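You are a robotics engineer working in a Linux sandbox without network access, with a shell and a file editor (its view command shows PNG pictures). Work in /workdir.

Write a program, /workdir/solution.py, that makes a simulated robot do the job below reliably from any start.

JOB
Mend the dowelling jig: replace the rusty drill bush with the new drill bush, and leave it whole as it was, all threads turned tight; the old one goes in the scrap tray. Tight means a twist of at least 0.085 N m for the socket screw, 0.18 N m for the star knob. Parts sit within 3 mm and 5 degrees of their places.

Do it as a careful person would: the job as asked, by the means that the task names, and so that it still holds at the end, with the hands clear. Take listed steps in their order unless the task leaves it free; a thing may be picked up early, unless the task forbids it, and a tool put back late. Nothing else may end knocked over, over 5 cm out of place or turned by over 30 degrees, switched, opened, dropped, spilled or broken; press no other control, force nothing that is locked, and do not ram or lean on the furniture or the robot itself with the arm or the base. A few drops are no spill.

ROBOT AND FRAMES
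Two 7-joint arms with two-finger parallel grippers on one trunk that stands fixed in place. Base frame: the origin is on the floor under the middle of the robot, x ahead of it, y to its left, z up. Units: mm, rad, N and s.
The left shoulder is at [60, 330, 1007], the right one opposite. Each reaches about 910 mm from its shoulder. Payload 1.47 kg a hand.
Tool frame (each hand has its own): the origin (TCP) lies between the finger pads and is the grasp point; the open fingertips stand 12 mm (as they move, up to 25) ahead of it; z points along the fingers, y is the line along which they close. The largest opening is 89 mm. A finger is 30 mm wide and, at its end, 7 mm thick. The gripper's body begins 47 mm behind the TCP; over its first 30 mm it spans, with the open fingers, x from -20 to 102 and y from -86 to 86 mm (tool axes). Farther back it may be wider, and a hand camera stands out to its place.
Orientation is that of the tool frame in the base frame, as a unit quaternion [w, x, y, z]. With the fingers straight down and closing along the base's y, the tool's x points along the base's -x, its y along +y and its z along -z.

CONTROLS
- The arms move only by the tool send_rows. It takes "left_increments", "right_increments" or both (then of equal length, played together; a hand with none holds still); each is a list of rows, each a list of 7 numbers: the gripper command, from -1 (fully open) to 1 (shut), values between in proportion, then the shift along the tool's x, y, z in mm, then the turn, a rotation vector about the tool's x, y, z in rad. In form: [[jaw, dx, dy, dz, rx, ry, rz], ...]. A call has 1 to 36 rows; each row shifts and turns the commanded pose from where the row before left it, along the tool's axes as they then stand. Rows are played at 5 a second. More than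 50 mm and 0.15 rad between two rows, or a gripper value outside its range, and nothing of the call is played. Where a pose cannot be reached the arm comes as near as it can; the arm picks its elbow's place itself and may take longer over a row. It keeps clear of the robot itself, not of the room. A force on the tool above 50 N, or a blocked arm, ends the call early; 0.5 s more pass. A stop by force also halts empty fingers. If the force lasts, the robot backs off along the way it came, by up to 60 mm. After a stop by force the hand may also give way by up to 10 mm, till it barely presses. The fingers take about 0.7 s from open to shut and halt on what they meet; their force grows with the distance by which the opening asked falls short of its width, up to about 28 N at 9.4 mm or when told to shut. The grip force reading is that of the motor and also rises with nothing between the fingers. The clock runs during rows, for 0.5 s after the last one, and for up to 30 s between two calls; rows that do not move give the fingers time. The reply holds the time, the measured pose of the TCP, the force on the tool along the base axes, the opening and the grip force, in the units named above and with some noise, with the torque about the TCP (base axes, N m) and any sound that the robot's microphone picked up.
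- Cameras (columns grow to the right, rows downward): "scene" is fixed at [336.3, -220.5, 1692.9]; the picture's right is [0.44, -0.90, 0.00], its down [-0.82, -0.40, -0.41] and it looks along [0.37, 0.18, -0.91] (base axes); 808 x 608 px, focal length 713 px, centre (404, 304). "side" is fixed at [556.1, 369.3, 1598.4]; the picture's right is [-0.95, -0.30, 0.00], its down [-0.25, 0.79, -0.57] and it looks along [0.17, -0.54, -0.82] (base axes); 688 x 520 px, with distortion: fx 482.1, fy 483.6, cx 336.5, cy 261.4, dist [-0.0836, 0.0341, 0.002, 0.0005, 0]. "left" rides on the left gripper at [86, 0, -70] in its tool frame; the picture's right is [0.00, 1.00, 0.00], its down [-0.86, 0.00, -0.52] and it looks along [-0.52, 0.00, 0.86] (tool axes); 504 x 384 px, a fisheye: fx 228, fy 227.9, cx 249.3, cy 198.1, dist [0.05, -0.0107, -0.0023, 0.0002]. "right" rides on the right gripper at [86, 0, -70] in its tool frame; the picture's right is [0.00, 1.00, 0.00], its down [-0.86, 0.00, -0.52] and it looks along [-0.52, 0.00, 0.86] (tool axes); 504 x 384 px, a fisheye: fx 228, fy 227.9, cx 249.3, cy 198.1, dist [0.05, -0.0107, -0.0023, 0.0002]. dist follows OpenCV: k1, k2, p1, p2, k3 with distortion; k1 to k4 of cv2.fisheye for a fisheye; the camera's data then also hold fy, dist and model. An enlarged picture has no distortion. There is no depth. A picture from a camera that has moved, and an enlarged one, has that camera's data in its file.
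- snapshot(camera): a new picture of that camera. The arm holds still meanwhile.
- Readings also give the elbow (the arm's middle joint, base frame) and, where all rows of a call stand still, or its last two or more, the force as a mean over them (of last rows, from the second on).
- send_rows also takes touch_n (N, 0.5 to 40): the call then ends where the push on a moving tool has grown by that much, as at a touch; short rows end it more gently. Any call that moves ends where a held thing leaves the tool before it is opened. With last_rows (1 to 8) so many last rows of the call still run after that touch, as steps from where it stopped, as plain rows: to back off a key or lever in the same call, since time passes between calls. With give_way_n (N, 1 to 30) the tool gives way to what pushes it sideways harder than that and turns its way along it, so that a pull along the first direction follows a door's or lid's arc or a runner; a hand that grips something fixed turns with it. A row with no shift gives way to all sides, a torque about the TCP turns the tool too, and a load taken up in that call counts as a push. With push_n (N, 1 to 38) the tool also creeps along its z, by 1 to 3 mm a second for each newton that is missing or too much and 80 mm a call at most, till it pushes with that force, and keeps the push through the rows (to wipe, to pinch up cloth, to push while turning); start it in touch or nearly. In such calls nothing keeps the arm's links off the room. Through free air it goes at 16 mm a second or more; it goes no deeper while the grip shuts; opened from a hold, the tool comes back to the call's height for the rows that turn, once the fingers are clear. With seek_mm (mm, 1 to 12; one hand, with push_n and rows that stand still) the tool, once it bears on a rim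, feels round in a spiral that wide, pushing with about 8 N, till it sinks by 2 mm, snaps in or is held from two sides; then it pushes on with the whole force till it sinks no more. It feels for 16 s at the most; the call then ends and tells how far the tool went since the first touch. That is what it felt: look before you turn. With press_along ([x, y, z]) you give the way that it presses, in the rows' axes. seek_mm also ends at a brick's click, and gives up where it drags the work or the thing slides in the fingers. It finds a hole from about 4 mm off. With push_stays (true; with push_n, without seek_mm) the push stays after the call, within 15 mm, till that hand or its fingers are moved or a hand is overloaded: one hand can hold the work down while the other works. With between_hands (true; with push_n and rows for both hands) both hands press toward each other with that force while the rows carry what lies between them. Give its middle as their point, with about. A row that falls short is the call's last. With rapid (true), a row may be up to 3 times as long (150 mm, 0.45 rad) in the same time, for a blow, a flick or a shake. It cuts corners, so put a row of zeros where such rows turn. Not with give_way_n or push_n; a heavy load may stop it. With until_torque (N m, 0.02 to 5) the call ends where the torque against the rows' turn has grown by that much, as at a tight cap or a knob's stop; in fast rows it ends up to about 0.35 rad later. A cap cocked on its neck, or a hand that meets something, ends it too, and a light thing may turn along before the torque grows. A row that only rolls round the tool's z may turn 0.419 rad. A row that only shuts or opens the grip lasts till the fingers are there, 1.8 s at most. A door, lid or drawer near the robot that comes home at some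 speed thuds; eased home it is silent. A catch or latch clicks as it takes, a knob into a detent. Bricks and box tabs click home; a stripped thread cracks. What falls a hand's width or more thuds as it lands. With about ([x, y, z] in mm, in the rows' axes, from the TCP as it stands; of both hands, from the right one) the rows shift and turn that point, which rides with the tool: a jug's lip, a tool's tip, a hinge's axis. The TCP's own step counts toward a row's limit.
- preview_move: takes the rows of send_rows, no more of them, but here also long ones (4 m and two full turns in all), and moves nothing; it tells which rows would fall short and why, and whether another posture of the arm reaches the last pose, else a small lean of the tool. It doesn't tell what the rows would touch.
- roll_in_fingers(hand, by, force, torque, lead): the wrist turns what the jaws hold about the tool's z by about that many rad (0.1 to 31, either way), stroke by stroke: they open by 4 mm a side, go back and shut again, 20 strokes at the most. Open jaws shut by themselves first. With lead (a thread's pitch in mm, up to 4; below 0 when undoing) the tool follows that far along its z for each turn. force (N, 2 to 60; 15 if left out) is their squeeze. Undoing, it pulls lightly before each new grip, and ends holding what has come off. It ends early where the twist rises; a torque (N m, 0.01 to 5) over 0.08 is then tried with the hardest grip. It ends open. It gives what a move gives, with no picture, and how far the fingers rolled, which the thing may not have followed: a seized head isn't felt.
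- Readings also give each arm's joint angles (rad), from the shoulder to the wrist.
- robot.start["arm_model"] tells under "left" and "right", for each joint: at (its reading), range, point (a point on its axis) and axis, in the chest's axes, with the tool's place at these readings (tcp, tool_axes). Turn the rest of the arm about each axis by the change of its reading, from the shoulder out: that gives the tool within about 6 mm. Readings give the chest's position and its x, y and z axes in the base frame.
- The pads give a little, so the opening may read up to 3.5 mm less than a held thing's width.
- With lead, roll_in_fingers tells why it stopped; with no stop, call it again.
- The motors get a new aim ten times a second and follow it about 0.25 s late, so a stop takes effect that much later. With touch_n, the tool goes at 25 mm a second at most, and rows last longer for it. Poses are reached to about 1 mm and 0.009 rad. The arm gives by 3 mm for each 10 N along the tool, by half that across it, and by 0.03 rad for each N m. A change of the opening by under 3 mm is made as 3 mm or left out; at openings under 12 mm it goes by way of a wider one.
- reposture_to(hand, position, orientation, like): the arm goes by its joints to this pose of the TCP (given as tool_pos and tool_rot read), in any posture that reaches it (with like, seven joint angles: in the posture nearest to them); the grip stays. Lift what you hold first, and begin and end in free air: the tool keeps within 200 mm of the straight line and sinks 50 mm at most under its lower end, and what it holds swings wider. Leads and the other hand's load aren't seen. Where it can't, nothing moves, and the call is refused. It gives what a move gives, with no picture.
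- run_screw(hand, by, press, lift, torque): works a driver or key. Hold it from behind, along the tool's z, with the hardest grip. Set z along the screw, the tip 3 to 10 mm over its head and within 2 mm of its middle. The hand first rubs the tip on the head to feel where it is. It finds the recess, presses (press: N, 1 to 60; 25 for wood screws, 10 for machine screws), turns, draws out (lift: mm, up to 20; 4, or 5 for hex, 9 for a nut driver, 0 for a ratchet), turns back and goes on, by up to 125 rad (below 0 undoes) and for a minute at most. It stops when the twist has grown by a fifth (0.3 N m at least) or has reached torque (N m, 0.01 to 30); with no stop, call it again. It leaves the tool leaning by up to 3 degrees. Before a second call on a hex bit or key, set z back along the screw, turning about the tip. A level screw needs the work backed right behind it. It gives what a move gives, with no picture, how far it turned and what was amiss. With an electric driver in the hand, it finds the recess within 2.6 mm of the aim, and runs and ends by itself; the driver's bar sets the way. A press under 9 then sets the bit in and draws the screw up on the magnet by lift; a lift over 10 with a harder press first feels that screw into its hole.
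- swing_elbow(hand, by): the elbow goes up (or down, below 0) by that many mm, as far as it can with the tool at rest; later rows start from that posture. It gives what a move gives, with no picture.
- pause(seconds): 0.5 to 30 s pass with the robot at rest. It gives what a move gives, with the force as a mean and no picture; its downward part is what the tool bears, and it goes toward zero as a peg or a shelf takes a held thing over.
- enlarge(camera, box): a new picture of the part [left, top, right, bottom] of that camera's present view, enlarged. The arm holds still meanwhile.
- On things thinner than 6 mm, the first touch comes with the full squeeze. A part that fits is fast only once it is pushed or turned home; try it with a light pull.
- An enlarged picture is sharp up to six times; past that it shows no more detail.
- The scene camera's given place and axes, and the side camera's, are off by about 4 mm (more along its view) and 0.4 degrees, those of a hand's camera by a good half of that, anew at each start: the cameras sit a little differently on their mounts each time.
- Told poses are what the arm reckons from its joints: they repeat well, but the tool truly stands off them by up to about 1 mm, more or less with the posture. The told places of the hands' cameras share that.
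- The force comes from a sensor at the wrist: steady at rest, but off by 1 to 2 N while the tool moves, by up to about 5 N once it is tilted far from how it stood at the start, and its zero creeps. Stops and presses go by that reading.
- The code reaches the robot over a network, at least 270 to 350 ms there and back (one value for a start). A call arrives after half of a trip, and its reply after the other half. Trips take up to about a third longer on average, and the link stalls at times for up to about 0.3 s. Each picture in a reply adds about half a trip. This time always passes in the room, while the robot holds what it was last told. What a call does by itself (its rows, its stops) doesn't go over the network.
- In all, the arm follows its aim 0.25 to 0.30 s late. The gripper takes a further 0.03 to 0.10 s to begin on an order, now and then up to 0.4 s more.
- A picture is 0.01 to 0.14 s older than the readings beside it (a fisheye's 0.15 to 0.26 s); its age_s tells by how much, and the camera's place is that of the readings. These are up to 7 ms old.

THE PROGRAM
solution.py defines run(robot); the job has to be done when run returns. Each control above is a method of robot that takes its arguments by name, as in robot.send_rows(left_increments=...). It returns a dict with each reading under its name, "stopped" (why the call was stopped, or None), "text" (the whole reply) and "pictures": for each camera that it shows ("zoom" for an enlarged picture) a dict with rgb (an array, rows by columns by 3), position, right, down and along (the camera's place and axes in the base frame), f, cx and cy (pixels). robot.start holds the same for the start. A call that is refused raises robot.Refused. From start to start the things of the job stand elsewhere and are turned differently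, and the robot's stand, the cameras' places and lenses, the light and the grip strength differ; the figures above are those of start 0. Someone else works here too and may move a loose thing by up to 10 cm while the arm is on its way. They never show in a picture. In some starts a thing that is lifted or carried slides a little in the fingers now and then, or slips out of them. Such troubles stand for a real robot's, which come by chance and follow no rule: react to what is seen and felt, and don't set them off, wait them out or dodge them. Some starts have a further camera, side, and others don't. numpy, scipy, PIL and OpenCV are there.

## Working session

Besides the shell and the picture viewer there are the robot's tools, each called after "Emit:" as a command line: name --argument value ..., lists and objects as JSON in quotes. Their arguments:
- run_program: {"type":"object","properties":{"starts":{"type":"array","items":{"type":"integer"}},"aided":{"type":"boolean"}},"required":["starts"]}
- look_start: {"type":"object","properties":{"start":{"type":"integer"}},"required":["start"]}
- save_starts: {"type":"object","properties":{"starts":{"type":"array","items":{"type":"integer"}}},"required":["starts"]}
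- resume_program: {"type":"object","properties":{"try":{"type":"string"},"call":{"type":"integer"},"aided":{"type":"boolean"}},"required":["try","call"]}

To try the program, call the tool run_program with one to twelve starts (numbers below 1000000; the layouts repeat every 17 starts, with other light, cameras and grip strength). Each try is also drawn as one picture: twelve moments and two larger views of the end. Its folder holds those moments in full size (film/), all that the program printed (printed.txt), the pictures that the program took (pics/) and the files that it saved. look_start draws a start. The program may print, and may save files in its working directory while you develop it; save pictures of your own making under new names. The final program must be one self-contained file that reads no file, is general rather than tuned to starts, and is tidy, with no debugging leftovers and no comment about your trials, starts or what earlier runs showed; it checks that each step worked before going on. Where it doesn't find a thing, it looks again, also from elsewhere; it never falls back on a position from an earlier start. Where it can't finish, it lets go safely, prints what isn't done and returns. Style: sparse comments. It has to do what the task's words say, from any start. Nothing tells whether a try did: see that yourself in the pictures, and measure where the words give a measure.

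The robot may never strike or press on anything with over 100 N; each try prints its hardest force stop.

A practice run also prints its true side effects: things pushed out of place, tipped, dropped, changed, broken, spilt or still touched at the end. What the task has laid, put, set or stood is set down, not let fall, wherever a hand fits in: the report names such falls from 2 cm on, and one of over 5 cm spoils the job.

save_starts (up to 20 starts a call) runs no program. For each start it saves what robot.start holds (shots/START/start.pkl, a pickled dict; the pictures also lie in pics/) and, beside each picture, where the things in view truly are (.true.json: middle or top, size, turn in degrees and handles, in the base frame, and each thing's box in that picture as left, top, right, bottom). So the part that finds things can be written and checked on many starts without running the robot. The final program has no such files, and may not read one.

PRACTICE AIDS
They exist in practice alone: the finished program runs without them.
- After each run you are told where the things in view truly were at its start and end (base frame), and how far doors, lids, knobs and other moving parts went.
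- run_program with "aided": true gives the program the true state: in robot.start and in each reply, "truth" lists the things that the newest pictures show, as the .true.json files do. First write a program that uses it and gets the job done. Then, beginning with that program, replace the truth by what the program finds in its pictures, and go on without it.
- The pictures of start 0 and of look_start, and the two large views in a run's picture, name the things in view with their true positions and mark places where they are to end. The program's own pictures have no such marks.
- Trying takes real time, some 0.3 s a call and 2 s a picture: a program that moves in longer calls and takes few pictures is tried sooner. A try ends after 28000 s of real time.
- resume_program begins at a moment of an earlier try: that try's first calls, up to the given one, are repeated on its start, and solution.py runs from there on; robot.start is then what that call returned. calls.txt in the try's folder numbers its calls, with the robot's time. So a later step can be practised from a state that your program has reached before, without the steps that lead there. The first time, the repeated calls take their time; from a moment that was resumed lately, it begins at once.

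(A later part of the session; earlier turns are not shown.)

```bash
cd /workdir; cat src/a_geometry.py src/b_vision.py
```

```text
"""Mend the dowelling jig: swap its rusty drill bush for the new one. Units: mm, rad, N."""
from functools import lru_cache

import cv2
import numpy as np
from scipy.spatial import ConvexHull
from scipy.spatial.transform import Rotation

PI = np.pi
UP = np.array([0.0, 0.0, 1.0])


# ---------------------------------------------------------------- geometry

def frame(pos=(0, 0, 0), yaw=0.0, pitch=0.0, roll=0.0):
    cy, sy, cp, sp, cr, sr = (f(a) for a in (yaw, pitch, roll) for f in (np.cos, np.sin))
    return np.array([[cy * cp, cy * sp * sr - sy * cr, cy * sp * cr + sy * sr, pos[0]],
                     [sy * cp, sy * sp * sr + cy * cr, sy * sp * cr - cy * sr, pos[1]],
                     [-sp, cp * sr, cp * cr, pos[2]], [0, 0, 0, 1]])


def axes(x, y, z, pos):
    T = np.eye(4)
    T[:3] = np.column_stack([x, y, z, pos])
    return T


def twist(shift, turn, about):
    """The motion that turns by a rotation vector about a point and then shifts."""
    T = np.eye(4)
    T[:3, :3] = Rotation.from_rotvec(turn).as_matrix()
    T[:3, 3] = np.add(about, shift) - T[:3, :3] @ about
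    return T


def raised(T, height):
    return frame((0, 0, height)) @ T


def carry(T, X):
    return np.asarray(X, float) @ T[:3, :3].T + T[:3, 3]


def rotvec(T):
    return Rotation.from_matrix(T[:3, :3]).as_rotvec()


def yaw_of(T):
    return np.arctan2(T[1, 0], T[0, 0])


def tilt_of(T):
    return np.arccos(np.clip(T[2, 2], -1, 1))


def wrap(angle, period=2 * PI):
    return (angle + period / 2) % period - period / 2


def unit(v):
    return v / (np.linalg.norm(v, axis=-1, keepdims=True) + 1e-12)


def apart(A, B):
    return np.linalg.norm(A[:3, 3] - B[:3, 3])


def grid(*ranges):
    return np.stack(np.meshgrid(*ranges, indexing='ij'), -1).reshape(-1, len(ranges))


def spread(low, high, step):
    return np.linspace(low, high, int(np.ceil((high - low) / step)) + 1)


inv, norm = np.linalg.inv, np.linalg.norm


# ---------------------------------------------------------------- shapes

class Shape:
    """Convex solids, points on their skin, and edge samples (point, tangent, rounding radius)."""

    def __init__(self, step=2.5):
        self.step, self.solids = step, []
        self.edges, self.skin = np.zeros((0, 7)), np.zeros((0, 3))

    def curve(self, points, tangents, radius=0.0):
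        rows = np.column_stack([points, unit(tangents), np.full(len(points), radius)])
        self.edges = np.vstack([self.edges, rows])
        return self

    def line(self, a, b, radius=0.0):
        n = max(2, int(norm(np.subtract(b, a)) / self.step))
        along = np.tile(np.subtract(b, a, dtype=float), (n, 1))
        return self.curve(a + along * (np.arange(n)[:, None] + 0.5) / n, along, radius)

    def ring(self, r, z, at=(0, 0), lobes=0.0, radius=0.0):
        t = np.linspace(0, 2 * PI, 48 if lobes else int(10 + 2 * r), endpoint=False)
        r = r + lobes * np.cos(6 * t)
        points = np.column_stack([at[0] + r * np.cos(t), at[1] + r * np.sin(t), 0 * t + z])
        return self.curve(points, np.roll(points, -1, 0) - np.roll(points, 1, 0), radius)

    def solid(self, corners):
        planes = np.unique(ConvexHull(corners).equations.round(3), axis=0)
        low, high = corners.min(0), corners.max(0)
        points = grid(*(spread(a, b, 2 * self.step) for a, b in zip(low, high)))
        depth = (points @ planes[:, :3].T + planes[:, 3]).max(1)
        self.skin = np.vstack([self.skin, corners, points[abs(depth) < 0.1]])
        self.solids.append((planes, corners, (low + high) / 2, norm(high - low) / 2))
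        return self

    def box(self, length, width, z0, z1, at=(0, 0), radius=0.0):
        low = np.array([at[0] - length / 2, at[1] - width / 2, z0]) + radius
        high = np.array([at[0] + length / 2, at[1] + width / 2, z1]) - radius
        corners = grid(*zip(low, high))
        for i in range(8):
            for bit in (1, 2, 4):
                if not i & bit:
                    self.line(corners[i], corners[i | bit], radius)
        if radius:
            corners = (corners[:, None] + radius * unit(grid(*[(-1.0, 0.0, 1.0)] * 3))).reshape(-1, 3)
        return self.solid(corners[ConvexHull(corners).vertices])

    def rod(self, r, z0, z1, at=(0, 0), chamfer=0.0):
        self.ring(r, z0 + chamfer, at).ring(r, z1 - chamfer, at)
        return self.line((*at, z0 + chamfer), (*at, z1 - chamfer), r).core(r, z0, z1, at)

    def core(self, r, z0, z1, at=(0, 0)):
        t, z = grid(np.arange(12) * PI / 6, spread(z0, z1, 2 * self.step)).T
        return self.solid(np.column_stack([at[0] + r * np.cos(t), at[1] + r * np.sin(t), z]))

    def add(self, other, T=np.eye(4), outlined=True):
        """Take in another shape at a pose; without outline it only hides and blocks."""
        if outlined:
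            edges = other.edges
            self.curve(carry(T, edges[:, :3]), edges[:, 3:6] @ T[:3, :3].T, edges[:, 6])
            self.skin = np.vstack([self.skin, carry(T, other.skin)])
        back = inv(T)
        for planes, corners, mid, size in other.solids:
            self.solids.append((planes @ back, carry(T, corners), carry(T, mid), size))
        return self

    def hides(self, points, eye):
        hidden, rays = np.zeros(len(points), bool), eye - points
        ways = unit(rays)
        for planes, _, mid, size in self.solids:
            to_mid = mid - points
            near = (to_mid ** 2).sum(1) - np.maximum((to_mid * ways).sum(1), 0) ** 2 < size ** 2
            near &= ~hidden
            if near.any():
                rate = rays[near] @ planes[:, :3].T + 1e-9
                t = -(points[near] @ planes[:, :3].T + planes[:, 3] + 0.15) / rate
                enter = np.where(rate < 0, t, 0).max(1)
                hidden[near] = np.maximum(enter, 0) < np.where(rate > 0, t, 1).min(1)
        return hidden

    def outline(self, T, eye, cover=None, most=None):
        """Base-frame points and tangents of the edges that an eye can see."""
        edges = self.edges
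        if most and len(edges) > most:
            edges = edges[np.linspace(0, len(edges) - 1, most).astype(int)]
        local = carry(inv(T), eye)
        rounded = edges[:, 6] > 0
        side = unit(np.cross(edges[:, 3:6], local - edges[:, :3])) * edges[:, 6:]
        points = np.vstack([edges[:, :3] + side, (edges[:, :3] - side)[rounded]])
        tangents = np.vstack([edges[:, 3:6], edges[rounded, 3:6]])
        seen = ~self.hides(points, local)
        points, tangents = carry(T, points[seen]), tangents[seen] @ T[:3, :3].T
        seen = np.ones(len(points), bool) if cover is None else ~cover.hides(points, eye)
        return points[seen], tangents[seen]


BUSH_SEATS = [(-32, -10), (0, -10), (32, -10)]
SCREW_SEATS = [(-57, -10), (57, -10)]
STUD, PINS = (0, 17), [(-40, 17), (40, 17)]


def body_shape():
    shape = Shape().box(144, 56, 0, 30).rod(3, 30, 67, STUD, 0.8)
    for at in BUSH_SEATS:
        shape.ring(7.5, 30, at)
    return shape


def plate_shape():
    shape = Shape().box(136, 52, 0, 10)
    for at in PINS:
        shape.rod(3, 10, 19, at, 0.8)
    for at in BUSH_SEATS:
        shape.ring(7.7, 10, at)
    return shape


def bar_shape():
    shape = Shape().box(100, 18, 0, 16)
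    for u, z in grid((-40, 0, 40), (0, 16)):
        shape.ring(3.7, z, (u, 0))
    return shape


def knob_shape():
    shape = Shape().rod(7, 0, 8).core(12.5, 8, 22)
    shape.ring(14.2, 8.5, lobes=1.7).ring(12.7, 20.5, lobes=1.7, radius=1.5)
    return shape


def bush_shape():
    shape = Shape(1.5).rod(7, 0, 20, chamfer=0.7).rod(10, 20, 24).rod(7, 24, 40, chamfer=0.8)
    return shape.ring(4, 39.9).ring(4, 0.1)


def screw_shape():
    return Shape(1.5).rod(3, 0, 20).rod(5, 20, 26, chamfer=0.3)


def key_shape():
    return Shape().box(76, 20, 94, 114, radius=4).rod(2.7, 0, 94)


def block_shape():
    return Shape().box(36, 40, 0, 45).ring(3.5, 45)


def holder_shape():
    return Shape().box(30, 100, 0, 16)


def board_shape():
    return Shape(6.0).box(310, 640, -9, 0).box(40, 40, 0, 14, (80, 261))


def tray_shape():
    shape = Shape().box(76, 100, 0, 4)
    shape.edges = shape.edges[:0]
    for side in (-1, 1):
        shape.box(4, 104, 0, 22, (side * 40.5, 0), 1.5).box(79, 4, 0, 22, (0, side * 53), 1.5)
    return shape


def tip_ahead(width):
    return float(np.interp(width, [0, 14, 20, 30, 40, 52, 70, 89], [24.5, 25, 25, 24.7, 24, 22.4, 18.5, 12]))


@lru_cache(None)
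def finger_shape(width, grow=0.0):
    shape, tip = Shape(2.0), tip_ahead(width) + grow
    for side in (-1, 1):
        for thick, back in ((7, 0), (13, 17), (22, 34), (40, 50)):
            shape.box(30 + 2 * grow, thick + 2 * grow, tip - 60, tip - back, (0, side * (width + thick) / 2))
    return shape


@lru_cache(None)
def hand_points(width):
    body = Shape(3.5).box(44, 172, -110, -45).box(84, 60, -110, -45, (62, 0))
    return np.vstack([finger_shape(width).skin, body.skin, Shape(8.0).core(58, -300, -110).skin])


# ---------------------------------------------------------------- seeing

FLAT = np.eye(6)[:, [0, 1, 5]]          # ways to move: shift x, y, z, then turn x, y, z
LEVEL = np.eye(6)[:, [0, 1, 2, 5]]
SHIFT = np.eye(6)[:, [0, 1]]


def pixel_of(picture, point):
    """Where a point shows in a camera's whole, distorted picture."""
    x, y, z = (np.dot(point - picture['position'], picture[k]) for k in ('right', 'down', 'along'))
    r, k = np.hypot(x, y) + 1e-9, picture.get('dist', [0] * 4)
    if picture.get('model') == 'fisheye':
        t = np.arctan2(r, z)
        scale = t * np.polyval([*k[3::-1], 1], t * t) / r
    else:
        z = max(z, 1.0)
        scale = np.polyval([k[1], k[0], 1], min(r / z, 1.0) ** 2) / z
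    return np.array([picture['cx'] + picture['f'] * scale * x, picture['cy'] + picture['f'] * scale * y])


def camera_pose(picture):
    T = axes(*(picture[k] for k in ('right', 'down', 'along', 'position')))
    T[:3, :3] = Rotation.from_matrix(T[:3, :3]).as_matrix()
    return T


class View:
    """An enlarged picture, its camera's pose and what hides parts of it."""

    def __init__(self, picture, pose, cover=None):
        self.rgb, self.pose, self.cover = picture['rgb'], pose, cover
        self.f, self.centre = picture['f'], np.array([picture['cx'], picture['cy']])
        self.size = np.array(self.rgb.shape[1::-1])
        self.tone = np.log(self.rgb.astype(np.float32) + 25)
        self._slopes, self._maps = {}, {}

    @property
    def eye(self):
        return self.pose[:3, 3]

    def project(self, points):
        local = (points - self.eye) @ self.pose[:3, :3]
        depth = np.maximum(local[..., 2:], 1.0)
        return self.centre + self.f * local[..., :2] / depth, depth[..., 0] / self.f

    def inside(self, pixels):
        return ((pixels > 3) & (pixels < self.size - 4)).all(-1)

    def slopes(self, blur):
        blur = 2 ** (round(2 * np.log2(np.clip(blur, 1, 6))) / 2)
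        if blur not in self._slopes:
            smooth = cv2.GaussianBlur(self.tone, (0, 0), blur) * blur / 8
            self._slopes[blur] = [cv2.Sobel(smooth, cv2.CV_32F, *d) for d in ((1, 0), (0, 1))]
        return self._slopes[blur]

    def samples(self, shape, T, most=None):
        """Visible edge points, their pixels and normals, and the mm that a pixel spans there."""
        points, tangents = shape.outline(T, self.eye, self.cover, most)
        pixels, scale = self.project(points)
        way = (self.project(points + 0.1 * tangents)[0] - pixels) * scale[:, None]
        keep = self.inside(pixels) & (norm(way, axis=1) > 0.02)
        return points[keep], pixels[keep], unit(way[keep]) @ [[0, 1], [-1, 0]], scale[keep]

    def offsets(self, shape, T, reach):
        """For each visible edge point: the way (base frame) and distance to the picture's edge."""
        points, pixels, normals, scale = self.samples(shape, T)
        if len(points) < 8:
            return points, points, scale * 0, scale * 0
        steps = np.linspace(-1, 1, 21)
        span = np.maximum(reach / scale, 2.5)
        probe = (pixels[:, None] + (span[:, None] * steps)[..., None] * normals[:, None]).astype(np.float32)
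        gx, gy = (cv2.remap(g, probe, None, cv2.INTER_LINEAR) for g in self.slopes(np.median(span) / 7))
        nx, ny = normals.T[:, :, None, None]
        power = norm(gx * nx + gy * ny, axis=2) - norm(gy * nx - gx * ny, axis=2)
        before, mid, after = power[:, :-2], power[:, 1:-1], power[:, 2:]
        merit = np.sqrt(np.maximum(mid, 0)) * np.exp(-1.2 * steps[1:-1] ** 2) * (mid >= np.maximum(before, after))
        row, best = np.arange(len(points)), merit.argmax(1)
        before, mid, after = before[row, best], mid[row, best], after[row, best]
        fine = np.clip((after - before) / (2 * (2 * mid - before - after) + 1e-9), -0.5, 0.5)
        distance = (steps[best + 1] + 0.1 * fine) * span * scale
        weight = np.clip((mid - 0.012) / 0.05, 0, 1) * (merit[row, best] > 0)
        ways = np.column_stack([normals, -((pixels - self.centre) * normals).sum(1) / self.f])
        return points, ways @ self.pose[:3, :3].T, distance, weight

    def score(self, shape, T):
        """The share of the visible outline that the picture bears out."""
        slack = 0.35 + self.project(T[:3, 3])[1]
        points, _, distance, weight = self.offsets(shape, T, 2 * slack)
        return (np.sqrt(weight) * (abs(distance) < slack)).sum() / max(len(points), 25)

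    def edge_maps(self, slack):
        """Edge strength in eight directions, widened by so many pixels."""
        slack = max(1, int(round(slack)))
        if slack not in self._maps:
            gx, gy = self.slopes(slack / 3)
            maps = []
            for t in np.arange(8) * PI / 8:
                c, s = np.cos(t), np.sin(t)
                power = norm(gx * c + gy * s, axis=2) - 2 * norm(gy * c - gx * s, axis=2)
                power = np.sqrt(np.clip((power - 0.01) / 0.08, 0, 1)).astype(np.float32)
                power = cv2.dilate(power, np.ones((2 * slack - 1,) * 2, np.uint8))
                maps.append(cv2.GaussianBlur(power, (0, 0), slack / 2))
            self._maps[slack] = np.pad(np.stack(maps)[:, 1:-1, 1:-1], ((0, 0), (1, 1), (1, 1)))
        return self._maps[slack]

    def sweep(self, shape, poses, radius, step):
        """Slide each pose over a level square; give (merit, best pose) for each, best first."""
        span = spread(-radius, radius, step)
        shifts, found = grid(span, span, [0.0]), []
        maps = self.edge_maps(0.7 * step / self.project(poses[0][:3, 3])[1])
        for T in poses:
            points, _, normals, _ = self.samples(shape, T, 220)
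            if len(points) < 12:
                continue
            bins = np.rint(np.arctan2(normals[:, 1], normals[:, 0]) * 8 / PI).astype(int) % 8
            pixels = np.clip(np.rint(self.project(points + shifts[:, None])[0]), 0, self.size - 1).astype(int)
            merit = maps[bins, pixels[..., 1], pixels[..., 0]].sum(1) / max(len(points), 25)
            found.append((merit.max(), frame(shifts[merit.argmax()]) @ T))
        return sorted(found, key=lambda f: -f[0])

    def colour_share(self, shape, T, test):
        """The share of the shape's visible area that passes a colour test."""
        points = carry(T, shape.skin + 0.15 * (shape.skin.mean(0) - shape.skin))
        pixels = self.project(points)[0]
        keep = self.inside(pixels)
        if self.cover is not None:
            keep &= ~self.cover.hides(points, self.eye)
        if keep.sum() < 5:
            return 0.0
        u, v = pixels[keep].astype(int).T
        return test(*self.rgb[v, u].T.astype(float)).mean()


def robust(distance, weight, reach):
    return np.sqrt(weight) * np.clip(1 - (distance / reach) ** 2, 0, 1)


def fit(views, shape, T, ways=FLAT, reach=2.5, about=None, stiffness=0.3):
    """Move a shape in the given ways until its outline lies on the pictures' edges."""
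    for span in np.geomspace(reach, 0.6, 6):
        centre = T[:3, 3] if about is None else carry(T, about)
        A, b = [np.diag([1, 1, 1, 20, 20, 20]) * stiffness], [np.zeros(6)]
        for view in views:
            points, normals, distance, weight = view.offsets(shape, T, span)
            w = robust(distance, weight, max(span, 2.5 * view.project(centre)[1]))
            A.append(np.hstack([normals, np.cross(points - centre, normals)]) * w[:, None])
            b.append(distance * w)
        step = ways @ np.linalg.lstsq(np.vstack(A) @ ways, np.concatenate(b), rcond=None)[0]
        T = twist(step[:3], step[3:], centre) @ T
    return T


def calibrate(views, tools, shape, poses):
    """From one still shape, found in each of several hand pictures: its pose and the camera seat's error."""
    told = [inv(tool) @ view.pose for view, tool in zip(views, tools)]
    A = np.vstack([np.hstack([np.eye(2), -tool[:2, :2]]) for tool in tools])
    x, y, *shift = np.linalg.lstsq(A, np.concatenate([T[:2, 3] for T in poses]), rcond=None)[0]
    T = frame((x, y, np.mean([T[2, 3] for T in poses])), yaw_of(poses[0]))
    error = np.array([*shift, 0, 0, 0, 0])
    prior = np.diag([0.3, 0.3, 100, 300, 300, 300])
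    for span in np.geomspace(2.0, 0.6, 7):
        A, b = [np.hstack([np.zeros((6, 4)), prior])], [-prior @ error]
        for view, tool, seat in zip(views, tools, told):
            view.pose = tool @ twist(error[:3], error[3:], seat[:3, 3]) @ seat
            points, normals, distance, weight = view.offsets(shape, T, span)
            w, R = robust(distance, weight, max(span, 1.0)), tool[:3, :3]
            thing = np.hstack([normals, np.cross(points - T[:3, 3], normals)]) @ LEVEL
            camera = np.hstack([normals @ R, np.cross(points - view.eye, normals) @ R])
            A.append(np.hstack([thing, -camera]) * w[:, None])
            b.append(distance * w)
        step = np.linalg.lstsq(np.vstack(A), np.concatenate(b), rcond=None)[0]
        T = twist(step[:3], step[3] * UP, T[:3, 3]) @ T
        error += step[4:]
    return T, twist(error[:3], error[3:], told[0][:3, 3])
```

```bash
cd /workdir; cat src/c_world.py src/d_arm.py src/e_bench.py
```

```text
# ---------------------------------------------------------------- things

def is_blue(r, g, b):
    return (b > 1.5 * r + 8) & (b > 1.1 * g)


def is_red(r, g, b):
    return (r > 1.45 * g + 8) & (r > 1.45 * b)


def is_brown(r, g, b):
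    return (r > 1.2 * g + 4) & (r > 1.3 * b + 4)


def is_yellow(r, g, b):
    return (g > 1.9 * b + 10) & (r > 0.9 * g) & (r < 1.35 * g)


class Grip:
    """Pads close on a part at a point; the hand's x axis takes one of the headings."""

    def __init__(self, point, width, depth, headings, gap=12, roll=0.0):
        self.point, self.width, self.depth = np.array(point, float), width, depth
        self.base = frame(point, roll=roll)
        self.headings, self.opening = headings, min(width + gap, 89)

    def tool(self, heading, lean=0.0, depth=None, aside=0.0):
        """The tool's pose in the part's frame."""
        ahead = tip_ahead(self.width) - (self.depth if depth is None else depth)
        return self.base @ frame(yaw=heading, roll=PI) @ frame(pitch=lean) @ frame((aside, 0, -ahead))


class Part:
    """A thing whose pose is kept in its parent's frame: another part, a hand, or none."""

    def __init__(self, name, shape, period=0.0, colour=None, grips=(), rests=(), travel=0.0):
        self.name, self.shape, self.period, self.colour = name, shape, period, colour
        self.travel = travel        # how far it slides into or out of its seat
        self.grips, self.rests = grips, [frame(pitch=p, roll=r) for p, r in ((0, 0), *rests)]
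        self.parent, self.offset, self.seat, self.lost = None, None, None, False

    @property
    def pose(self):
        return self.offset if self.parent is None else self.parent.pose @ self.offset

    @pose.setter
    def pose(self, T):
        self.offset = T if self.parent is None else inv(self.parent.pose) @ T

    def attach(self, parent, T=None):
        T = self.pose if T is None else T
        self.parent = parent
        self.pose = T

    @property
    def seated(self):
        return self.seat is not None and self.parent is self.seat[0]

    def rides_on(self, other):
        return self is other or (isinstance(self.parent, Part) and self.parent.rides_on(other))

    def resting(self, rest, xy, yaw, floor):
        """The pose that lies in this rest on a level floor, its middle over xy."""
        T = frame(yaw=yaw) @ rest
        points = carry(T, self.shape.skin)
        middle = (points.min(0) + points.max(0)) / 2
        return frame((*(xy - middle[:2]), floor - points[:, 2].min())) @ T


class Relief:
    """The height of whatever stands on the bench, in 1 mm cells."""
    CORNER, CELLS = np.array([300, -900]), (900, 1800)

    def __init__(self, shapes, bench):
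        self.height, self.grown = np.full(self.CELLS, bench, np.float32), {}
        solids = [corners for shape in shapes for _, corners, _, _ in shape.solids]
        for corners in sorted(solids, key=lambda c: c[:, 2].max()):
            hull = cv2.convexHull(np.rint(16 * (corners[:, :2] - self.CORNER)[:, ::-1]).astype(np.int32))
            cv2.fillConvexPoly(self.height, hull, float(corners[:, 2].max()), cv2.LINE_8, 4)

    def cells(self, points):
        return tuple(np.clip(np.rint(points[..., :2] - self.CORNER), 0, np.subtract(self.CELLS, 1)).astype(int).T)

    def under(self, points, margin=0):
        if margin not in self.grown:
            disc = cv2.getStructuringElement(cv2.MORPH_ELLIPSE, (2 * margin + 1,) * 2)
            self.grown[margin] = cv2.dilate(self.height, disc)
        return self.grown[margin][self.cells(points)]

    def clearance(self, points, T, margin):
        points = carry(T, points)
        return (points[:, 2] - self.under(points, margin)).min()

    def room(self, floor):
        """For each cell, the distance to the nearest thing; the floor's own edge may come nearer."""
        things, edge = (cv2.distanceTransform(free.astype(np.uint8), cv2.DIST_L2, 5)
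                        for free in (self.height < floor + 2, self.height > floor - 2))
        return np.minimum(things, np.where(edge > 6, edge + 14, 0))


# ---------------------------------------------------------------- the arms

class Trouble(Exception):
    """A step did not work; it may be tried again."""


class Link:
    """The robot, and its newest readings."""

    def __init__(self, robot):
        self.robot, self.readings = robot, robot.start

    def call(self, control, **arguments):
        try:
            reply = getattr(self.robot, control)(**arguments)
        except self.robot.Refused as why:
            raise Trouble(f'{control} was refused: {why}')
        if 'left_tool_pos' in reply:
            self.readings = reply
        return reply

    def enlarge(self, camera, whole, points):
        """An enlarged picture that holds the points; whole is a plain picture with the camera's data."""
        pixels = np.array([pixel_of(whole, p) for p in points])
        size = np.array(whole['rgb'].shape[1::-1])
        half = np.minimum(max(np.ptp(pixels, axis=0).max() / 2, size[0] / 20), size / 2)
        middle = np.clip((pixels.min(0) + pixels.max(0)) / 2, half, size - half)
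        box = [int(v) for v in (*(middle - half), *(middle + half))]
        return self.call('enlarge', camera=camera, box=box)['pictures']['zoom']


class Arm:
    WRIST, CRANK, LENGTH = 247, 76, 648     # TCP to wrist, the wrist's offset, wrist to shoulder at most
    ROLL = 2.8                              # usable travel of the last joint, either way

    def __init__(self, link, name):
        self.link, self.name, self.side = link, name, 1 if name == 'right' else -1
        start = link.readings
        self.shoulder = np.add(start['chest position'], start['arm_model'][name]['point'][0])
        self.whole = start['pictures'][name]
        self.sag, self.mend = 0.0, np.eye(4)
        self.mount = inv(self.pose) @ camera_pose(self.whole)
        self.jaw = 1 - 2 * self.width / 89
        self.held = self.held_grip = self.held_width = None

    def read(self, what):
        return self.link.readings[f'{self.name}_{what}']

    @property
    def pose(self):
        T = frame(np.add(self.read('tool_pos'), self.sag * UP))
        T[:3, :3] = Rotation.from_quat(np.roll(self.read('tool_rot'), -1)).as_matrix()
        return T

    @property
    def width(self):
        return self.read('gripper_width')

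    @property
    def force(self):
        return np.array(self.link.readings.get(f'{self.name}_mean force', self.read('wrist_force')))

    @property
    def torque(self):
        """The twist that resists a clockwise turn."""
        return self.read('torque')[2]

    @property
    def last_joint(self):
        return self.side * self.read('joint angles')[6]

    def outward(self, pos, z):
        way = (pos - self.WRIST * z - self.shoulder) * [1, 1, 0]
        return unit(way - (way @ z) * z)

    def spare(self, T):
        """How much farther the arm could stretch at a pose."""
        pos, z = T[:3, 3], T[:3, 2]
        return self.LENGTH - norm(pos - self.WRIST * z - self.CRANK * self.outward(pos, z) - self.shoulder)

    def roll(self, T):
        """The turn of the hand from camera outward: about what the last joint has to give."""
        out = self.outward(T[:3, 3], T[:3, 2])
        return np.arctan2(-out @ T[:3, 1], out @ T[:3, 0])

    def posed(self, pos, roll=0.0, z=-UP):
        out = self.outward(np.asarray(pos, float), z)
        return axes(out, np.cross(z, out), z, pos) @ frame(yaw=roll)

    def reaches(self, T, rise=0.0):
        return abs(self.roll(T)) < 2.6 and 10 < min(self.spare(T), self.spare(raised(T, rise))) < 290

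    def between(self, start, goal, step, turn):
        """Poses from start to goal; the hand rolls the way that the last joint can go."""
        first, last = self.roll(start), self.roll(goal)
        if abs(first) > 2:
            first = self.last_joint + wrap(first - self.last_joint)
        if abs(last) > 2.7:
            last = first + wrap(last - first)
        swing = abs(last - first) + 1.1 * norm(goal[:3, 2] - start[:3, 2]) + apart(start, goal) / 450
        n = int(max(apart(start, goal) / step, swing / turn)) + 1
        mixed = (start + (goal - start) * i / n for i in range(1, n + 1))
        return [self.posed(T[:3, 3], first + (last - first) * (i + 1) / n, unit(T[:3, 2]))
                for i, T in enumerate(mixed)]

    def rows_through(self, poses, start=None):
        rows, here = [], self.pose if start is None else start
        for T in poses:
            step = inv(here) @ T
            n = int(max(norm(step[:3, 3]) / 48, norm(rotvec(step)) / 0.148)) + 1
            part = twist([0, 0, 0], rotvec(step) / n, np.zeros(3))[:3, :3]
            shift = step[:3, 3] / n
            for _ in range(n):
                rows.append([self.jaw, *shift, *rotvec(step) / n])
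                shift = part.T @ shift
            here = T
        return rows

    def rest_rows(self, n=1):
        return [[self.jaw, 0, 0, 0, 0, 0, 0]] * n

    def shift_rows(self, shift, n=1):
        return [[self.jaw, *(self.pose[:3, :3].T @ shift / n), 0, 0, 0]] * n

    def roll_rows(self, angle, about, ahead=0.0, most=0.4):
        """Rows that roll the hand about a point of the tool."""
        n = int(abs(angle) / most) + 1
        return [[self.jaw, *twist(UP * ahead / n, UP * angle / n, about)[:3, 3], 0, 0, angle / n]] * n

    def send(self, rows, **options):
        """Play rows; gives why they were stopped, if they were."""
        stopped = None
        for i in range(0, len(rows), 36):
            options[f'{self.name}_increments'] = np.array(rows[i:i + 36], float).tolist()
            stopped = self.link.call('send_rows', **options)['stopped']
            if stopped:
                break
        self.check_hold(stopped)
        return stopped

    def check_hold(self, stopped):
        part = self.held
        if part and ('left the tool' in (stopped or '') or self.width < self.held_width - 4):
            self.forget()
            part.lost = True
            raise Trouble(f'the {part.name} left the fingers')

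    def arrive(self, stopped, goal):
        if stopped or apart(self.pose, goal) > 8 or norm(rotvec(inv(self.pose) @ goal)) > 0.06:
            raise Trouble(f'the {self.name} arm did not get there ({stopped})')

    def follow(self, poses):
        self.arrive(self.send(self.rows_through(poses)), poses[-1])

    def move(self, goal, step=30.0):
        self.follow(self.between(self.pose, goal, step, 0.14))

    def feel(self, goal, step=2.0, force=4.0):
        """Go to a near pose until something is touched; gives the distance that was left."""
        self.send(self.rows_through(self.between(self.pose, goal, step, 0.05)), touch_n=force)
        return self.pose[2, 3] - goal[2, 3]

    def settle(self, goal, point=(0, 0, 0), within=0.35):
        """Correct the pose until a point of the tool stands where the goal has it."""
        for _ in range(4):
            miss = carry(goal, point) - carry(self.pose, point)
            turn = rotvec(goal @ inv(self.pose))
            if norm(miss[:2]) < within and abs(miss[2]) < 1 and norm(turn) < 0.012:
                return
            turn = turn * (norm(turn) > 0.006)
            self.follow([twist(0.85 * miss, turn, carry(self.pose, point)) @ self.pose])

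    def set_jaw(self, width):
        self.jaw = float(np.clip(1 - 2 * width / 89, -1, 1))

    def shut(self, part, grip):
        self.jaw = 1.0
        self.send(self.rest_rows())
        if not -3.5 < self.width - grip.width < 4.5:
            raise Trouble(f'the fingers closed to {self.width} mm on the {part.name}')

    def hold(self, part, grip):
        """Take the part to be in the fingers, which have centred it."""
        self.held, self.held_grip, self.held_width = part, grip, self.width
        part.attach(self)
        part.offset = frame((0, -carry(part.offset, grip.point)[1], 0)) @ part.offset

    def forget(self, parent=None):
        if self.held:
            self.held.attach(parent)
        self.held = None

    def release(self, opening, parent=None):
        self.forget(parent)
        self.set_jaw(opening)
        self.send(self.rest_rows())

    def unfold(self, goal):
        """Go to a pose in free air, in the posture with the elbow straight up."""
        way = goal[:3, 3] - self.shoulder
        like = [self.side * np.arctan2(way[1], way[0]), 0.4, 0, 1.5, 0, 1.2, self.side * self.roll(goal)]
        self.link.call('reposture_to', hand=self.name, position=(goal[:3, 3] - self.sag * UP).tolist(),
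                       orientation=np.roll(Rotation.from_matrix(goal[:3, :3]).as_quat(), 1).tolist(),
                       like=[float(q) for q in like])

    def picture(self, points):
        """An enlarged picture from the hand's camera that holds the points."""
        lens = self.pose @ self.mend @ self.mount
        whole = dict(self.whole, **dict(zip(('right', 'down', 'along', 'position'), lens[:3].T)))
        picture = self.link.enlarge(self.name, whole, points)
        pose = self.pose @ self.mend @ inv(self.pose) @ raised(camera_pose(picture), self.sag)
        return View(picture, pose, Shape().add(finger_shape(round(self.width), 0.7), self.pose, False))


# ---------------------------------------------------------------- knowing where things are

MAT, BENCH = 749.0, 740.0
SURE = 0.6          # share of an outline that must be seen to believe a pose
QUARTER = PI / 2


class Bench:
    """The things on the bench, and the looking that keeps their poses true."""

    def __init__(self, robot):
        self.link = Link(robot)
        self.right, self.left = Arm(self.link, 'right'), Arm(self.link, 'left')
        self.fixed = {name: np.eye(4) for name in ('scene', 'side') if name in robot.start['pictures']}
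        lengthwise, crosswise, sixfold = (0, PI), (QUARTER, -QUARTER), np.arange(6) * PI / 3
        anyhow = np.arange(72) * PI / 36
        lying = ((0, QUARTER - 0.15), (0, QUARTER + 0.09))
        bush_grips = [Grip((0, 0, 33), 14, 6.5, anyhow, 10), Grip((0, 0, 22), 20, 6, anyhow, 7),
                      Grip((0, 0, 20), 40, 3, lengthwise, 14, -QUARTER)]
        self.board = Part('board', board_shape(), 2 * PI)
        self.holder = Part('screw holder', holder_shape(), PI)
        self.block = Part('key block', block_shape(), PI)
        self.tray = Part('scrap tray', tray_shape(), PI, is_yellow)
        self.key = Part('hex key', key_shape(), PI, is_red,
                        [Grip((0, 0, 104), 20, 20, lengthwise, 20), Grip((0, 0, 104), 76, 6, crosswise)],
                        [(0, QUARTER), (0, QUARTER - 0.07)], 41)
        self.body = Part('jig', body_shape(), 2 * PI, is_blue,
                         [Grip((u, 0, 24), 56, 5, lengthwise, 16) for u in (-42, 42)])
        self.plate = Part('keeper plate', plate_shape(), 2 * PI, None, [Grip((0, 0, 5), 52, 3, lengthwise)], (), 33)
        self.bar = Part('stop bar', bar_shape(), PI, is_red,
                        [Grip((0, 0, 8), 18, 0.5, lengthwise, 9), Grip((0, 0, 8), 16, 4, lengthwise)],
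                        [(0, QUARTER)], 23)
        self.knob = Part('star knob', knob_shape(), PI / 3, None, [Grip((0, 0, 15), 28, 7, sixfold, 11)], (), 7)
        self.screws = [Part('socket screw', screw_shape(), 0, None,
                            [Grip((6.5 * np.sign(u), 0, 23), 10, 1.4, lengthwise, 5), Grip((0, 0, 23), 10, 1.4, anyhow, 8)],
                            lying[:1], 20) for u, _ in SCREW_SEATS]
        self.bushes = [Part('drill bush', bush_shape(), 0, None, bush_grips, lying, 20) for _ in BUSH_SEATS]
        self.new = Part('new bush', bush_shape(), 0, None, bush_grips, (*lying, (0, PI)), 20)
        seats = [(self.key, self.block, frame((0, 0, 4), QUARTER)), (self.plate, self.body, frame((0, 0, 34))),
                 (self.bar, self.body, frame((*STUD, 44))), (self.knob, self.body, frame((*STUD, 60))),
                 *((screw, self.plate, frame((*at, -10))) for screw, at in zip(self.screws, SCREW_SEATS)),
                 *((bush, self.body, frame((*at, 10))) for bush, at in zip(self.bushes, BUSH_SEATS))]
        for part, *seat in seats:
            part.parent, part.offset = part.seat = seat
        self.fittings = {self.holder: (-70, 250, 0), self.block: (-72, -250, 0), self.tray: (85, -250, 0)}
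        self.parts = [self.board, *self.fittings, self.body, self.new] + [part for part, _, _ in seats]

    def root(self, part):
        while isinstance(part.parent, Part) and part is not self.key:
            part = part.parent
        return part

    def known(self, *without):
        return [p for p in self.parts if self.board.offset is not None and not self.root(p).lost
                and not any(p.rides_on(other) for other in without)]

    def figure(self, part):
        """The shape of a part with all that rides on it."""
        def within(p):
            return np.eye(4) if p is part else within(p.parent) @ p.offset
        shape = Shape()
        for p in self.parts:
            if p.rides_on(part):
                shape.add(p.shape, within(p), outlined=p is part or p is not self.key)
        return shape

    def relief(self, *without, kept=()):
        held = [arm.held for arm in (self.left, self.right) if arm.held]
        things = [(p.shape, p.pose) for p in self.known(*without, *held)]
        things += [(Shape(50).box(200, 440, 0, 260, (345, 0)), self.board.pose), *kept]      # the leaflet's stand
        return Relief([Shape().add(shape, T, False) for shape, T in things], BENCH)

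    def zoom(self, camera, points, *subjects):
        """A view from a hand (an Arm) or a fixed camera, with all but its subjects as cover."""
        if isinstance(camera, Arm):
            view = camera.picture(points)
        else:
            picture = self.link.enlarge(camera, self.link.robot.start['pictures'][camera], points)
            view = View(picture, self.fixed[camera] @ camera_pose(picture), Shape())
        for part in self.known(*subjects):
            view.cover.add(part.shape, part.pose, False)
        return view

    @staticmethod
    def around(points, margin):
        return grid(*zip(points.min(0) - [margin, margin, 0], points.max(0) + [margin, margin, 0]))

    def rate(self, view, part, shape, T):
        share = 1.0 if part.colour is None else view.colour_share(shape, T, part.colour)
        return view.score(shape, T) * min(1.0, 0.3 + 10 * share)

    def match(self, view, part, T, radius=8.0, turn=0.12, ways=FLAT):
        """The best (rating, pose) of a part near an expected pose."""
        shape = self.figure(part)
        middle = carry(T, shape.skin.mean(0))
        size = norm(carry(T, shape.skin)[:, :2] - middle[:2], axis=1).max()
        step = max(radius / 9, 0.7)
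        turns = [0] if not part.period and tilt_of(T) < 0.3 else spread(-turn, turn, 1.5 * step / size)
        found = view.sweep(shape, [twist([0, 0, 0], a * UP, middle) @ T for a in turns], radius, step)
        poses = [fit([view], shape, F, ways, 1.5 * step + 0.5) for _, F in found[:2]]
        return max(((self.rate(view, part, shape, F), F) for F in poses), key=lambda f: f[0], default=(0, T))

    def scan(self, view, part, centre, radius):
        """Likely (rating, pose) of a part lying anyhow within a radius, best first."""
        shape, relief = self.figure(part), self.relief(part)
        size = np.ptp(shape.skin, axis=0).max()
        step, cell = np.clip(size / 30, 1.5, 4), max(24, size / 2.5)
        if part.colour:
            mask = part.colour(*view.rgb.astype(float).transpose(2, 0, 1))
        else:
            mask = np.hypot(*(norm(g, axis=2) for g in view.slopes(1))) > 0.07
        mask = mask.astype(np.uint8)
        for _, corners, _, size_of in view.cover.solids:
            if size_of < 100 and part is not self.body and corners[:, 2].max() > MAT + 5:
                hull = cv2.convexHull(np.clip(view.project(corners)[0], -3000, 3000).astype(np.int32))
                cv2.fillConvexPoly(mask, hull, 0)
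                cv2.polylines(mask, [hull], True, 0, 5)
        total = cv2.integral(np.pad(mask, 100))
        span, found = spread(-radius, radius, cell), []
        for xy in centre[:2] + grid(span, span):
            floor = min(relief.under(xy), MAT + 44)
            pixel, scale = view.project(np.array([*xy, floor + 15]))
            if not view.inside(pixel):
                continue
            (u, v), r = pixel.astype(int) + 100, min(int(0.7 * cell / scale), 99)
            if (total[v + r, u + r] + total[v - r, u - r] - total[v + r, u - r] - total[v - r, u + r]) * scale < 25:
                continue
            floors = {floor, min(floor, MAT)} if part is not self.body else {MAT}
            poses = [part.resting(rest, xy, yaw, z) for z in floors for rest in part.rests
                     for yaw in self.yaws(part, rest, 3.5 * step / size)]
            found += view.sweep(shape, poses, 0.6 * cell, step)[:4]
        poses = [fit([view], shape, T, FLAT, 1.5 * step) for _, T in sorted(found, key=lambda f: -f[0])[:16]]
        rated = sorted(((self.rate(view, part, shape, T), T) for T in poses), key=lambda f: -f[0])
        return [(rating, T) for rating, T in rated if relief.clearance(shape.skin, T, 0) > -60]

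    @staticmethod
    def yaws(part, rest, step):
        period = part.period if abs(rest[2, 2]) > 0.9 else 2 * PI
        return spread(0, period, step)[:-1] if period else [0.0]

    def survey(self):
        """Find the board, and on or near it the jig, the tray and the new bush."""
        for camera in self.fixed:
            middle = np.array([720, -100, MAT])
            view = self.zoom(camera, self.around(middle[None], 420), self.board)
            shape = board_shape()
            for part, at in self.fittings.items():
                shape.add(part.shape, frame(at))
            found = view.sweep(shape, [frame(middle, yaw) for yaw in spread(-0.2, 0.2, 0.025)], 240, 6)
            T = fit([view], shape, found[0][1], FLAT, 9)
            if view.score(shape, T) > 0.35:
                self.board.pose = T
                break
        else:
            raise Trouble('the board was not found')
        for part, at in self.fittings.items():
            part.pose = self.board.pose @ frame(at)
        self.body.pose, self.new.pose = self.board.pose, self.board.pose @ frame((40, 270, 0))
        self.body.lost = self.new.lost = True
        for camera in self.fixed:
            view = self.zoom(camera, carry(self.board.pose, self.board.shape.skin), self.body)
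            for rating, T in self.scan(view, self.body, self.board.pose[:3, 3], 340)[:1]:
                if rating > 0.45:
                    self.body.pose, self.body.lost = T, False
                    return
        raise Trouble('the jig was not found')
```

```bash
cd /workdir; cat src/f_hands.py
```

```text
# ---------------------------------------------------------------- handling things

LEANS = np.radians(np.arange(-120, 121, 10))


class Plan:
    """An arm, its grasp in the part's frame, and the part's goal."""

    def __init__(self, arm, grip, grasp, goal):
        self.arm, self.grip, self.grasp, self.goal = arm, grip, grasp, goal


class Handler(Bench):
    """Finds, takes, carries and puts down."""
    SAFE = MAT + 120    # an empty hand travels above this

    def parking(self, arm):
        return arm.posed(arm.shoulder * [1, 1, 0] + [520, -210 * arm.side, 980])

    def park(self, arm):
        if apart(arm.pose, self.parking(arm)) > 30:
            self.travel(arm, self.parking(arm))

    def hand(self, arm, opening=0):
        points = hand_points(round(max(arm.width, opening)))
        if arm.held:
            points = np.vstack([points, carry(arm.held.offset, self.figure(arm.held).skin)])
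        return points

    def go(self, arm, goal, opening=0):
        self.park(self.left if arm is self.right else self.right)
        self.travel(arm, goal, 0 if arm.held else opening)

    def travel(self, arm, goal, opening=0):
        """Rise, pass over whatever is in the way and come down; a load is carried low."""
        relief, points, start = self.relief(), self.hand(arm, opening), arm.pose
        poses = [start] + arm.between(start, goal, 9, 0.046)
        margin, over = (6, 7) if arm.held else (9, 12)
        need = np.array([T[2, 3] + over - relief.clearance(points, T, margin) for T in poses])
        need = np.array([need[max(i - 2, 0):i + 3].max() for i in range(len(need))])
        if not arm.held and norm(goal[:2, 3] - start[:2, 3]) > 30:
            need = np.maximum(need, self.SAFE)
        index = np.arange(len(poses))
        level = np.linspace(start[2, 3], goal[2, 3], len(poses))
        if arm.held:
            level = np.maximum(start[2, 3] - 9 * index, goal[2, 3] - 9 * index[::-1]).clip(level.min())
        heights = np.maximum(level, (need - 9 * abs(index[:, None] - index)).max(1))
        route = [raised(poses[i], heights[i] - poses[i][2, 3]) for i in sorted({*index[::3], index[-1]})]
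        rows = []
        if heights[0] > start[2, 3] + 0.01:
            rows = arm.rows_through(arm.between(start, route[0], 25, 0.1)) + arm.rest_rows()
        if opening:
            arm.set_jaw(opening)
        rows += arm.rows_through(route[1:], route[0])
        if heights[-1] > goal[2, 3] + 0.01:
            rows += arm.rest_rows() + arm.rows_through(arm.between(route[-1], goal, 20, 0.1), route[-1])
        arm.arrive(arm.send(rows), goal)

    def lookout(self, point, height, arms, roll=0.0):
        """An arm, and its pose with the camera about over a point."""
        for back in (60, 20, 100, -20, 150, 210):
            for arm in arms:
                T = arm.posed((*point[:2], height), roll)
                T = arm.posed(carry(T, (-back, 0, 0)), roll)
                if arm.spare(T) > 15 and norm((T[:3, 3] - arm.shoulder)[:2]) > 470:
                    return arm, T
        return None, None

    def arms_for(self, point):
        near = self.right.spare(self.right.posed((*point[:2], MAT + 150))) > -40
        return [self.right, self.left] if near or point[1] < 0 else [self.left, self.right]

    def see(self, arm, part):
        """Measure a part from where the hand is."""
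        part = self.root(part)
        if not (self.measure(arm, part, 8, 0.12) or self.measure(arm, part, 24, 0.3)):
            part.lost = True
            raise Trouble(f'the {part.name} is not where it was')

    def measure(self, arm, part, radius, turn):
        outline = carry(part.pose, self.figure(part).skin)
        view = self.zoom(arm, self.around(outline, radius), part)
        rating, T = self.match(view, part, part.pose, radius, turn, np.eye(6) if part is self.key else FLAT)
        if rating > SURE:
            part.pose = T
        return rating > SURE

    def refine(self, arm, part, ways=FLAT):
        """A close look at one part of the jig; gives whether it is there."""
        view = self.zoom(arm, self.around(carry(part.pose, part.shape.skin), 6), part)
        T = fit([view], part.shape, part.pose, ways, 2.0)
        if view.score(part.shape, T) > 0.4:
            part.pose = T
            return True
        return False

    def search(self, part):
        """Look for a part near its last place, then farther off and from other sides."""
        part.lost, last = True, part.pose
        middle = np.array([*carry(last, part.shape.skin.mean(0))[:2], MAT])
        tiles = middle + 230 * np.array([(0, -1, 0), (0, 1, 0), (1, 0, 0), (-1, 0, 0), (0, -2, 0)])
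        looks = [(middle, 0.0), (middle, 'scene'), (middle, 2.0), (middle, 'side'), (middle, -2.0)]
        part.attach(None, last)
        for centre, source in looks + [(tile, source) for source in ('scene', 0.0) for tile in tiles]:
            if source in self.fixed:
                self.park(self.left)
                self.park(self.right)
            elif isinstance(source, str):
                continue
            else:
                source, T = self.lookout(centre, MAT + 190, self.arms_for(centre), source)
                if source is None:
                    continue
                self.go(source, T, 89)
            view = self.zoom(source, self.around(centre[None], 135), part)
            for rating, T in self.scan(view, part, centre, 130)[:2]:
                if rating > 0.5 and self.confirm(part, T):
                    return
        raise Trouble(f'the {part.name} was not found')

    def confirm(self, part, T):
        """Check a likely pose from close by, against the other ways the part may lie there."""
        middle = carry(T, part.shape.skin.mean(0))
        arm, goal = self.lookout(middle, MAT + 150, self.arms_for(middle))
        if arm is None:
            return False
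        self.go(arm, goal, 89)
        view = self.zoom(arm, self.around(carry(T, part.shape.skin), 14), part)
        floor = carry(T, part.shape.skin)[:, 2].min()
        poses = [T] + [part.resting(rest, middle[:2], yaw_of(T) + flip, floor)
                       for rest in part.rests for flip in (0, PI) if len(part.rests) > 1]
        rating, T = max((self.match(view, part, T, 12, 0.25) for T in poses), key=lambda f: f[0])
        if rating > SURE:
            part.pose, part.lost = T, False
        return rating > SURE

    def find(self, part):
        if self.root(part).lost:
            self.search(self.root(part))

    def inspect(self, arm):
        """Measure how the held part sits in the fingers."""
        part = arm.held
        shape = self.figure(part)
        for radius in (3, 12):
            view = self.zoom(arm, self.around(carry(part.pose, shape.skin), radius + 2), part)
            moves = grid(spread(-radius, radius, radius / 3), spread(-radius, radius, radius / 2) / 40)
            poses = [arm.pose @ twist([0, 0, dz], [0, turn, 0], np.array([0, 0, 15])) @ part.offset
                     for dz, turn in moves]
            found = view.sweep(shape, poses, radius, radius / 5)[:4]
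            poses = [fit([view], shape, T, np.eye(6), 1.5, shape.skin.mean(0))
                     for T in [part.pose] + [T for _, T in found]]
            ratings = [view.score(shape, T) - 0.01 * apart(T, part.pose) for T in poses]
            if max(ratings) > 0.55:
                part.pose = poses[np.argmax(ratings)]
                return
        raise Trouble(f'the {part.name} sits badly in the fingers')

    def grasps(self, part, arm, leans, roll):
        """(cost, grip, heading, lean) for the ways that a hand can come at a part, best first."""
        found = []
        for rank, grip in enumerate(part.grips):
            for heading, lean in grid(grip.headings, leans):
                T = part.pose @ grip.tool(heading, lean)
                slope, cant = np.arccos(np.clip(-T[2, 2], -1, 1)), abs(T[2, 1])
                if slope < 0.92 and cant < 0.5 and arm.reaches(T, 45):
                    cost = (12 * slope + 20 * cant + 3 * rank + abs(arm.roll(T) - roll)
                            + 0.05 * max(40 - arm.spare(T), 0))
                    found.append((cost, grip, heading, lean))
        return sorted(found, key=lambda f: f[0])

    @staticmethod
    def fits(grip, T, relief):
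        return all(relief.clearance(hand_points(width), T, 1) > 0.5 for width in (grip.width, grip.opening))

    def best_goal(self, arm, grip, grasp, goals, relief, roll=0.0, least=np.inf):
        best = None
        for cost, goal in goals:
            if cost >= least:
                break
            T = goal @ grasp
            cost += 0.3 * abs(arm.roll(T) - roll) + 6 * np.arccos(np.clip(-T[2, 2], -1, 1))
            if cost < least and T[2, 2] < -0.6 and arm.reaches(T, 30) and self.fits(grip, T, relief):
                best, least = goal, cost
        return least, best

    def plan(self, part, goals, arms, leans=(0.0,), roll=0.0):
        """The cheapest arm, grasp and goal with which a part can be taken and put, or None."""
        relief, best, least = self.relief(part), None, np.inf
        for rank, arm in enumerate(arms):
            for cost, grip, heading, lean in self.grasps(part, arm, leans, roll):
                cost += 4 * rank
                if cost >= least:
                    break
                ways = grid(spread(min(grip.depth, 2), grip.depth, 1.5)[::-1], [0, 7, -7] if abs(lean) > 0.01 else [0])
                grasps = (grip.tool(heading, lean, depth, aside) for depth, aside in ways)
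                grasp = next((G for G in grasps if self.fits(grip, part.pose @ G, relief)), None)
                if grasp is not None:
                    more, goal = self.best_goal(arm, grip, grasp, goals, relief, roll, least - cost)
                    if goal is not None:
                        best, least = Plan(arm, grip, grasp, goal), cost + more
        return best

    def spots(self, part, rest=np.eye(4)):
        """Free places for a part that leave room for the larger ones still on the jig."""
        kept = []
        for larger in (self.plate, self.bar):
            if larger is part:
                break
            if larger.seated:
                kept += [(larger.shape, T) for _, T in self.free_places(larger, np.eye(4), kept)[:1]]
        return self.free_places(part, rest, kept) or self.free_places(part, rest, [])

    def free_places(self, part, rest, kept):
        """(cost, pose) of places on the mat in easy reach of the right hand, best first."""
        relief, here, found = self.relief(part, kept=kept), part.pose, []
        room = relief.room(MAT)
        places = carry(self.board.pose, grid(spread(-150, 150, 10), spread(-310, 310, 10), [0]))
        reach = norm((places - self.right.shoulder)[:, :2], axis=1)
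        places = places[(reach > 490) & (reach < 690) & (room[relief.cells(places)] > 20)]
        outward = unit((places - self.right.shoulder)[:, :2])
        near_key = np.maximum(130 - norm((places - self.block.pose[:3, 3])[:, :2], axis=1), 0)
        for turn in np.arange(-12, 12) * PI / 12:
            T = part.resting(rest, np.zeros(2), yaw_of(here) + turn, MAT)
            foot = carry(T, part.shape.skin)[::3] * [1, 1, 0]
            free = room[relief.cells(places[:, None] + foot)].min(0)
            cost = (norm((places - here[:3, 3])[:, :2], axis=1) / 40 + abs(turn) * (part.period > 2)
                    + np.maximum(28 - free, 0) / 2 + near_key / 10 + 1e3 * (free < 12))
            cost += 8 * (norm(T[:2, 2]) + outward @ T[:2, 2])       # a lying part points its top at the hand
            found += [(cost[i], frame((*places[i, :2], 0)) @ T) for i in np.argsort(cost)[:12] if cost[i] < 1e3]
        return sorted(found, key=lambda f: f[0])

    def approach(self, part, choose):
        """Plan, look from over the part, and bring the open fingers round it; gives the plan."""
        for _ in range(3):
            self.find(part)
            plan = choose()
            if plan is None:
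                raise Trouble(f'there is no way to take the {part.name}')
            arm, T = plan.arm, part.pose @ plan.grasp
            rise = max(self.SAFE - T[2, 3], 45)
            while rise > 45 and arm.spare(raised(T, rise)) < 8:
                rise -= 5
            self.go(arm, raised(T, rise), max(plan.grip.opening, 60))
            self.see(arm, part)
            if apart(T, part.pose @ plan.grasp) < 10:
                break
        if part is not self.root(part):
            self.refine(arm, part, FLAT if part.period else SHIFT)
        T = part.pose @ plan.grasp
        over = self.clear_of(part, T, 4)
        arm.set_jaw(plan.grip.opening)
        arm.move(over, 20)
        arm.settle(over, within=0.6)
        if arm.feel(T, 4) > 3:
            raise Trouble(f'the fingers met something over the {part.name}')
        return plan

    def take(self, part, choose):
        plan = self.approach(part, choose)
        plan.arm.shut(part, plan.grip)
        plan.arm.hold(part, plan.grip)
        return plan

    @staticmethod
    def draw_out(arm):
        """Lift the held part straight out of its seat; it must come freely."""
        part = arm.held
        if arm.send(arm.shift_rows((part.travel + 4) * UP, int(part.travel / 4) + 1), touch_n=5.5):
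            raise Trouble(f'the {part.name} is stuck')

    def put(self, arm, goal):
        """Set the held part down by feel."""
        T = goal @ inv(arm.held.offset)
        self.go(arm, raised(T, 17 if arm.held is self.plate else 8))
        arm.feel(raised(T, -7), 2, 3)
        self.let_go(arm)

    def let_go(self, arm, parent=None):
        part = arm.held
        arm.release(arm.held_grip.opening, parent)
        if parent is None:
            self.lay(part)
        self.withdraw(arm, part)

    def clear_of(self, part, T, gap):
        """A tool pose drawn back along its fingers until their tips are a gap short of the part."""
        points = carry(inv(T) @ part.pose, self.figure(part).skin)
        return T @ frame((0, 0, points[:, 2].min() - tip_ahead(20) - gap))

    def withdraw(self, arm, part):
        arm.move(self.clear_of(part, arm.pose, 12), 15)

    def lay(self, part):
        """Take a part that was let go to be lying in its nearest rest."""
        T = part.pose
        middle = carry(T, part.shape.skin)
        middle = (middle.min(0) + middle.max(0))[:2] / 2
        rest = max(part.rests, key=lambda R: R[2, 2] * T[2, 2] + norm(R[2, :2]) * norm(T[2, :2]))
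        yaw = yaw_of(T) if abs(rest[2, 2]) > 0.9 else np.arctan2(T[1, 2], T[0, 2]) - np.arctan2(rest[1, 2], rest[0, 2])
        part.pose = part.resting(rest, middle, yaw, min(self.relief(part).under(middle), MAT + 4))

    def set_aside(self, arm):
        """Put the held part on a free place, in the rest that suits the grasp best."""
        part = arm.held
        for rest in part.rests:
            _, goal = self.best_goal(arm, arm.held_grip, inv(part.offset), self.spots(part, rest), self.relief())
            if goal is not None:
                return self.put(arm, goal)
        raise Trouble(f'there is no room for the {part.name}')

    def handy(self, part):
        """Whether a part stands upright and clear on the mat, in reach of the right hand."""
        if part.parent is not None or tilt_of(part.pose) > 0.1:
            return False
        clear = self.relief(part).clearance(part.shape.skin, raised(part.pose, 3), 8) > 0
        return clear and self.plan(part, [(0, part.pose)], [self.right]) is not None

    def fetch(self, part):
        """Bring a loose part, however it lies, to stand handy."""
        arms = [self.right, self.left]

        def choose():
            plans = (self.plan(part, self.spots(part, rest), arms, LEANS) for rest in part.rests[:2])
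            return next((plan for plan in plans if plan), None)
        for _ in range(5):
            self.find(part)
            if self.handy(part):
                return
            plan = self.take(part, choose)
            self.put(plan.arm, plan.goal)
        raise Trouble(f'the {part.name} could not be stood up')
```

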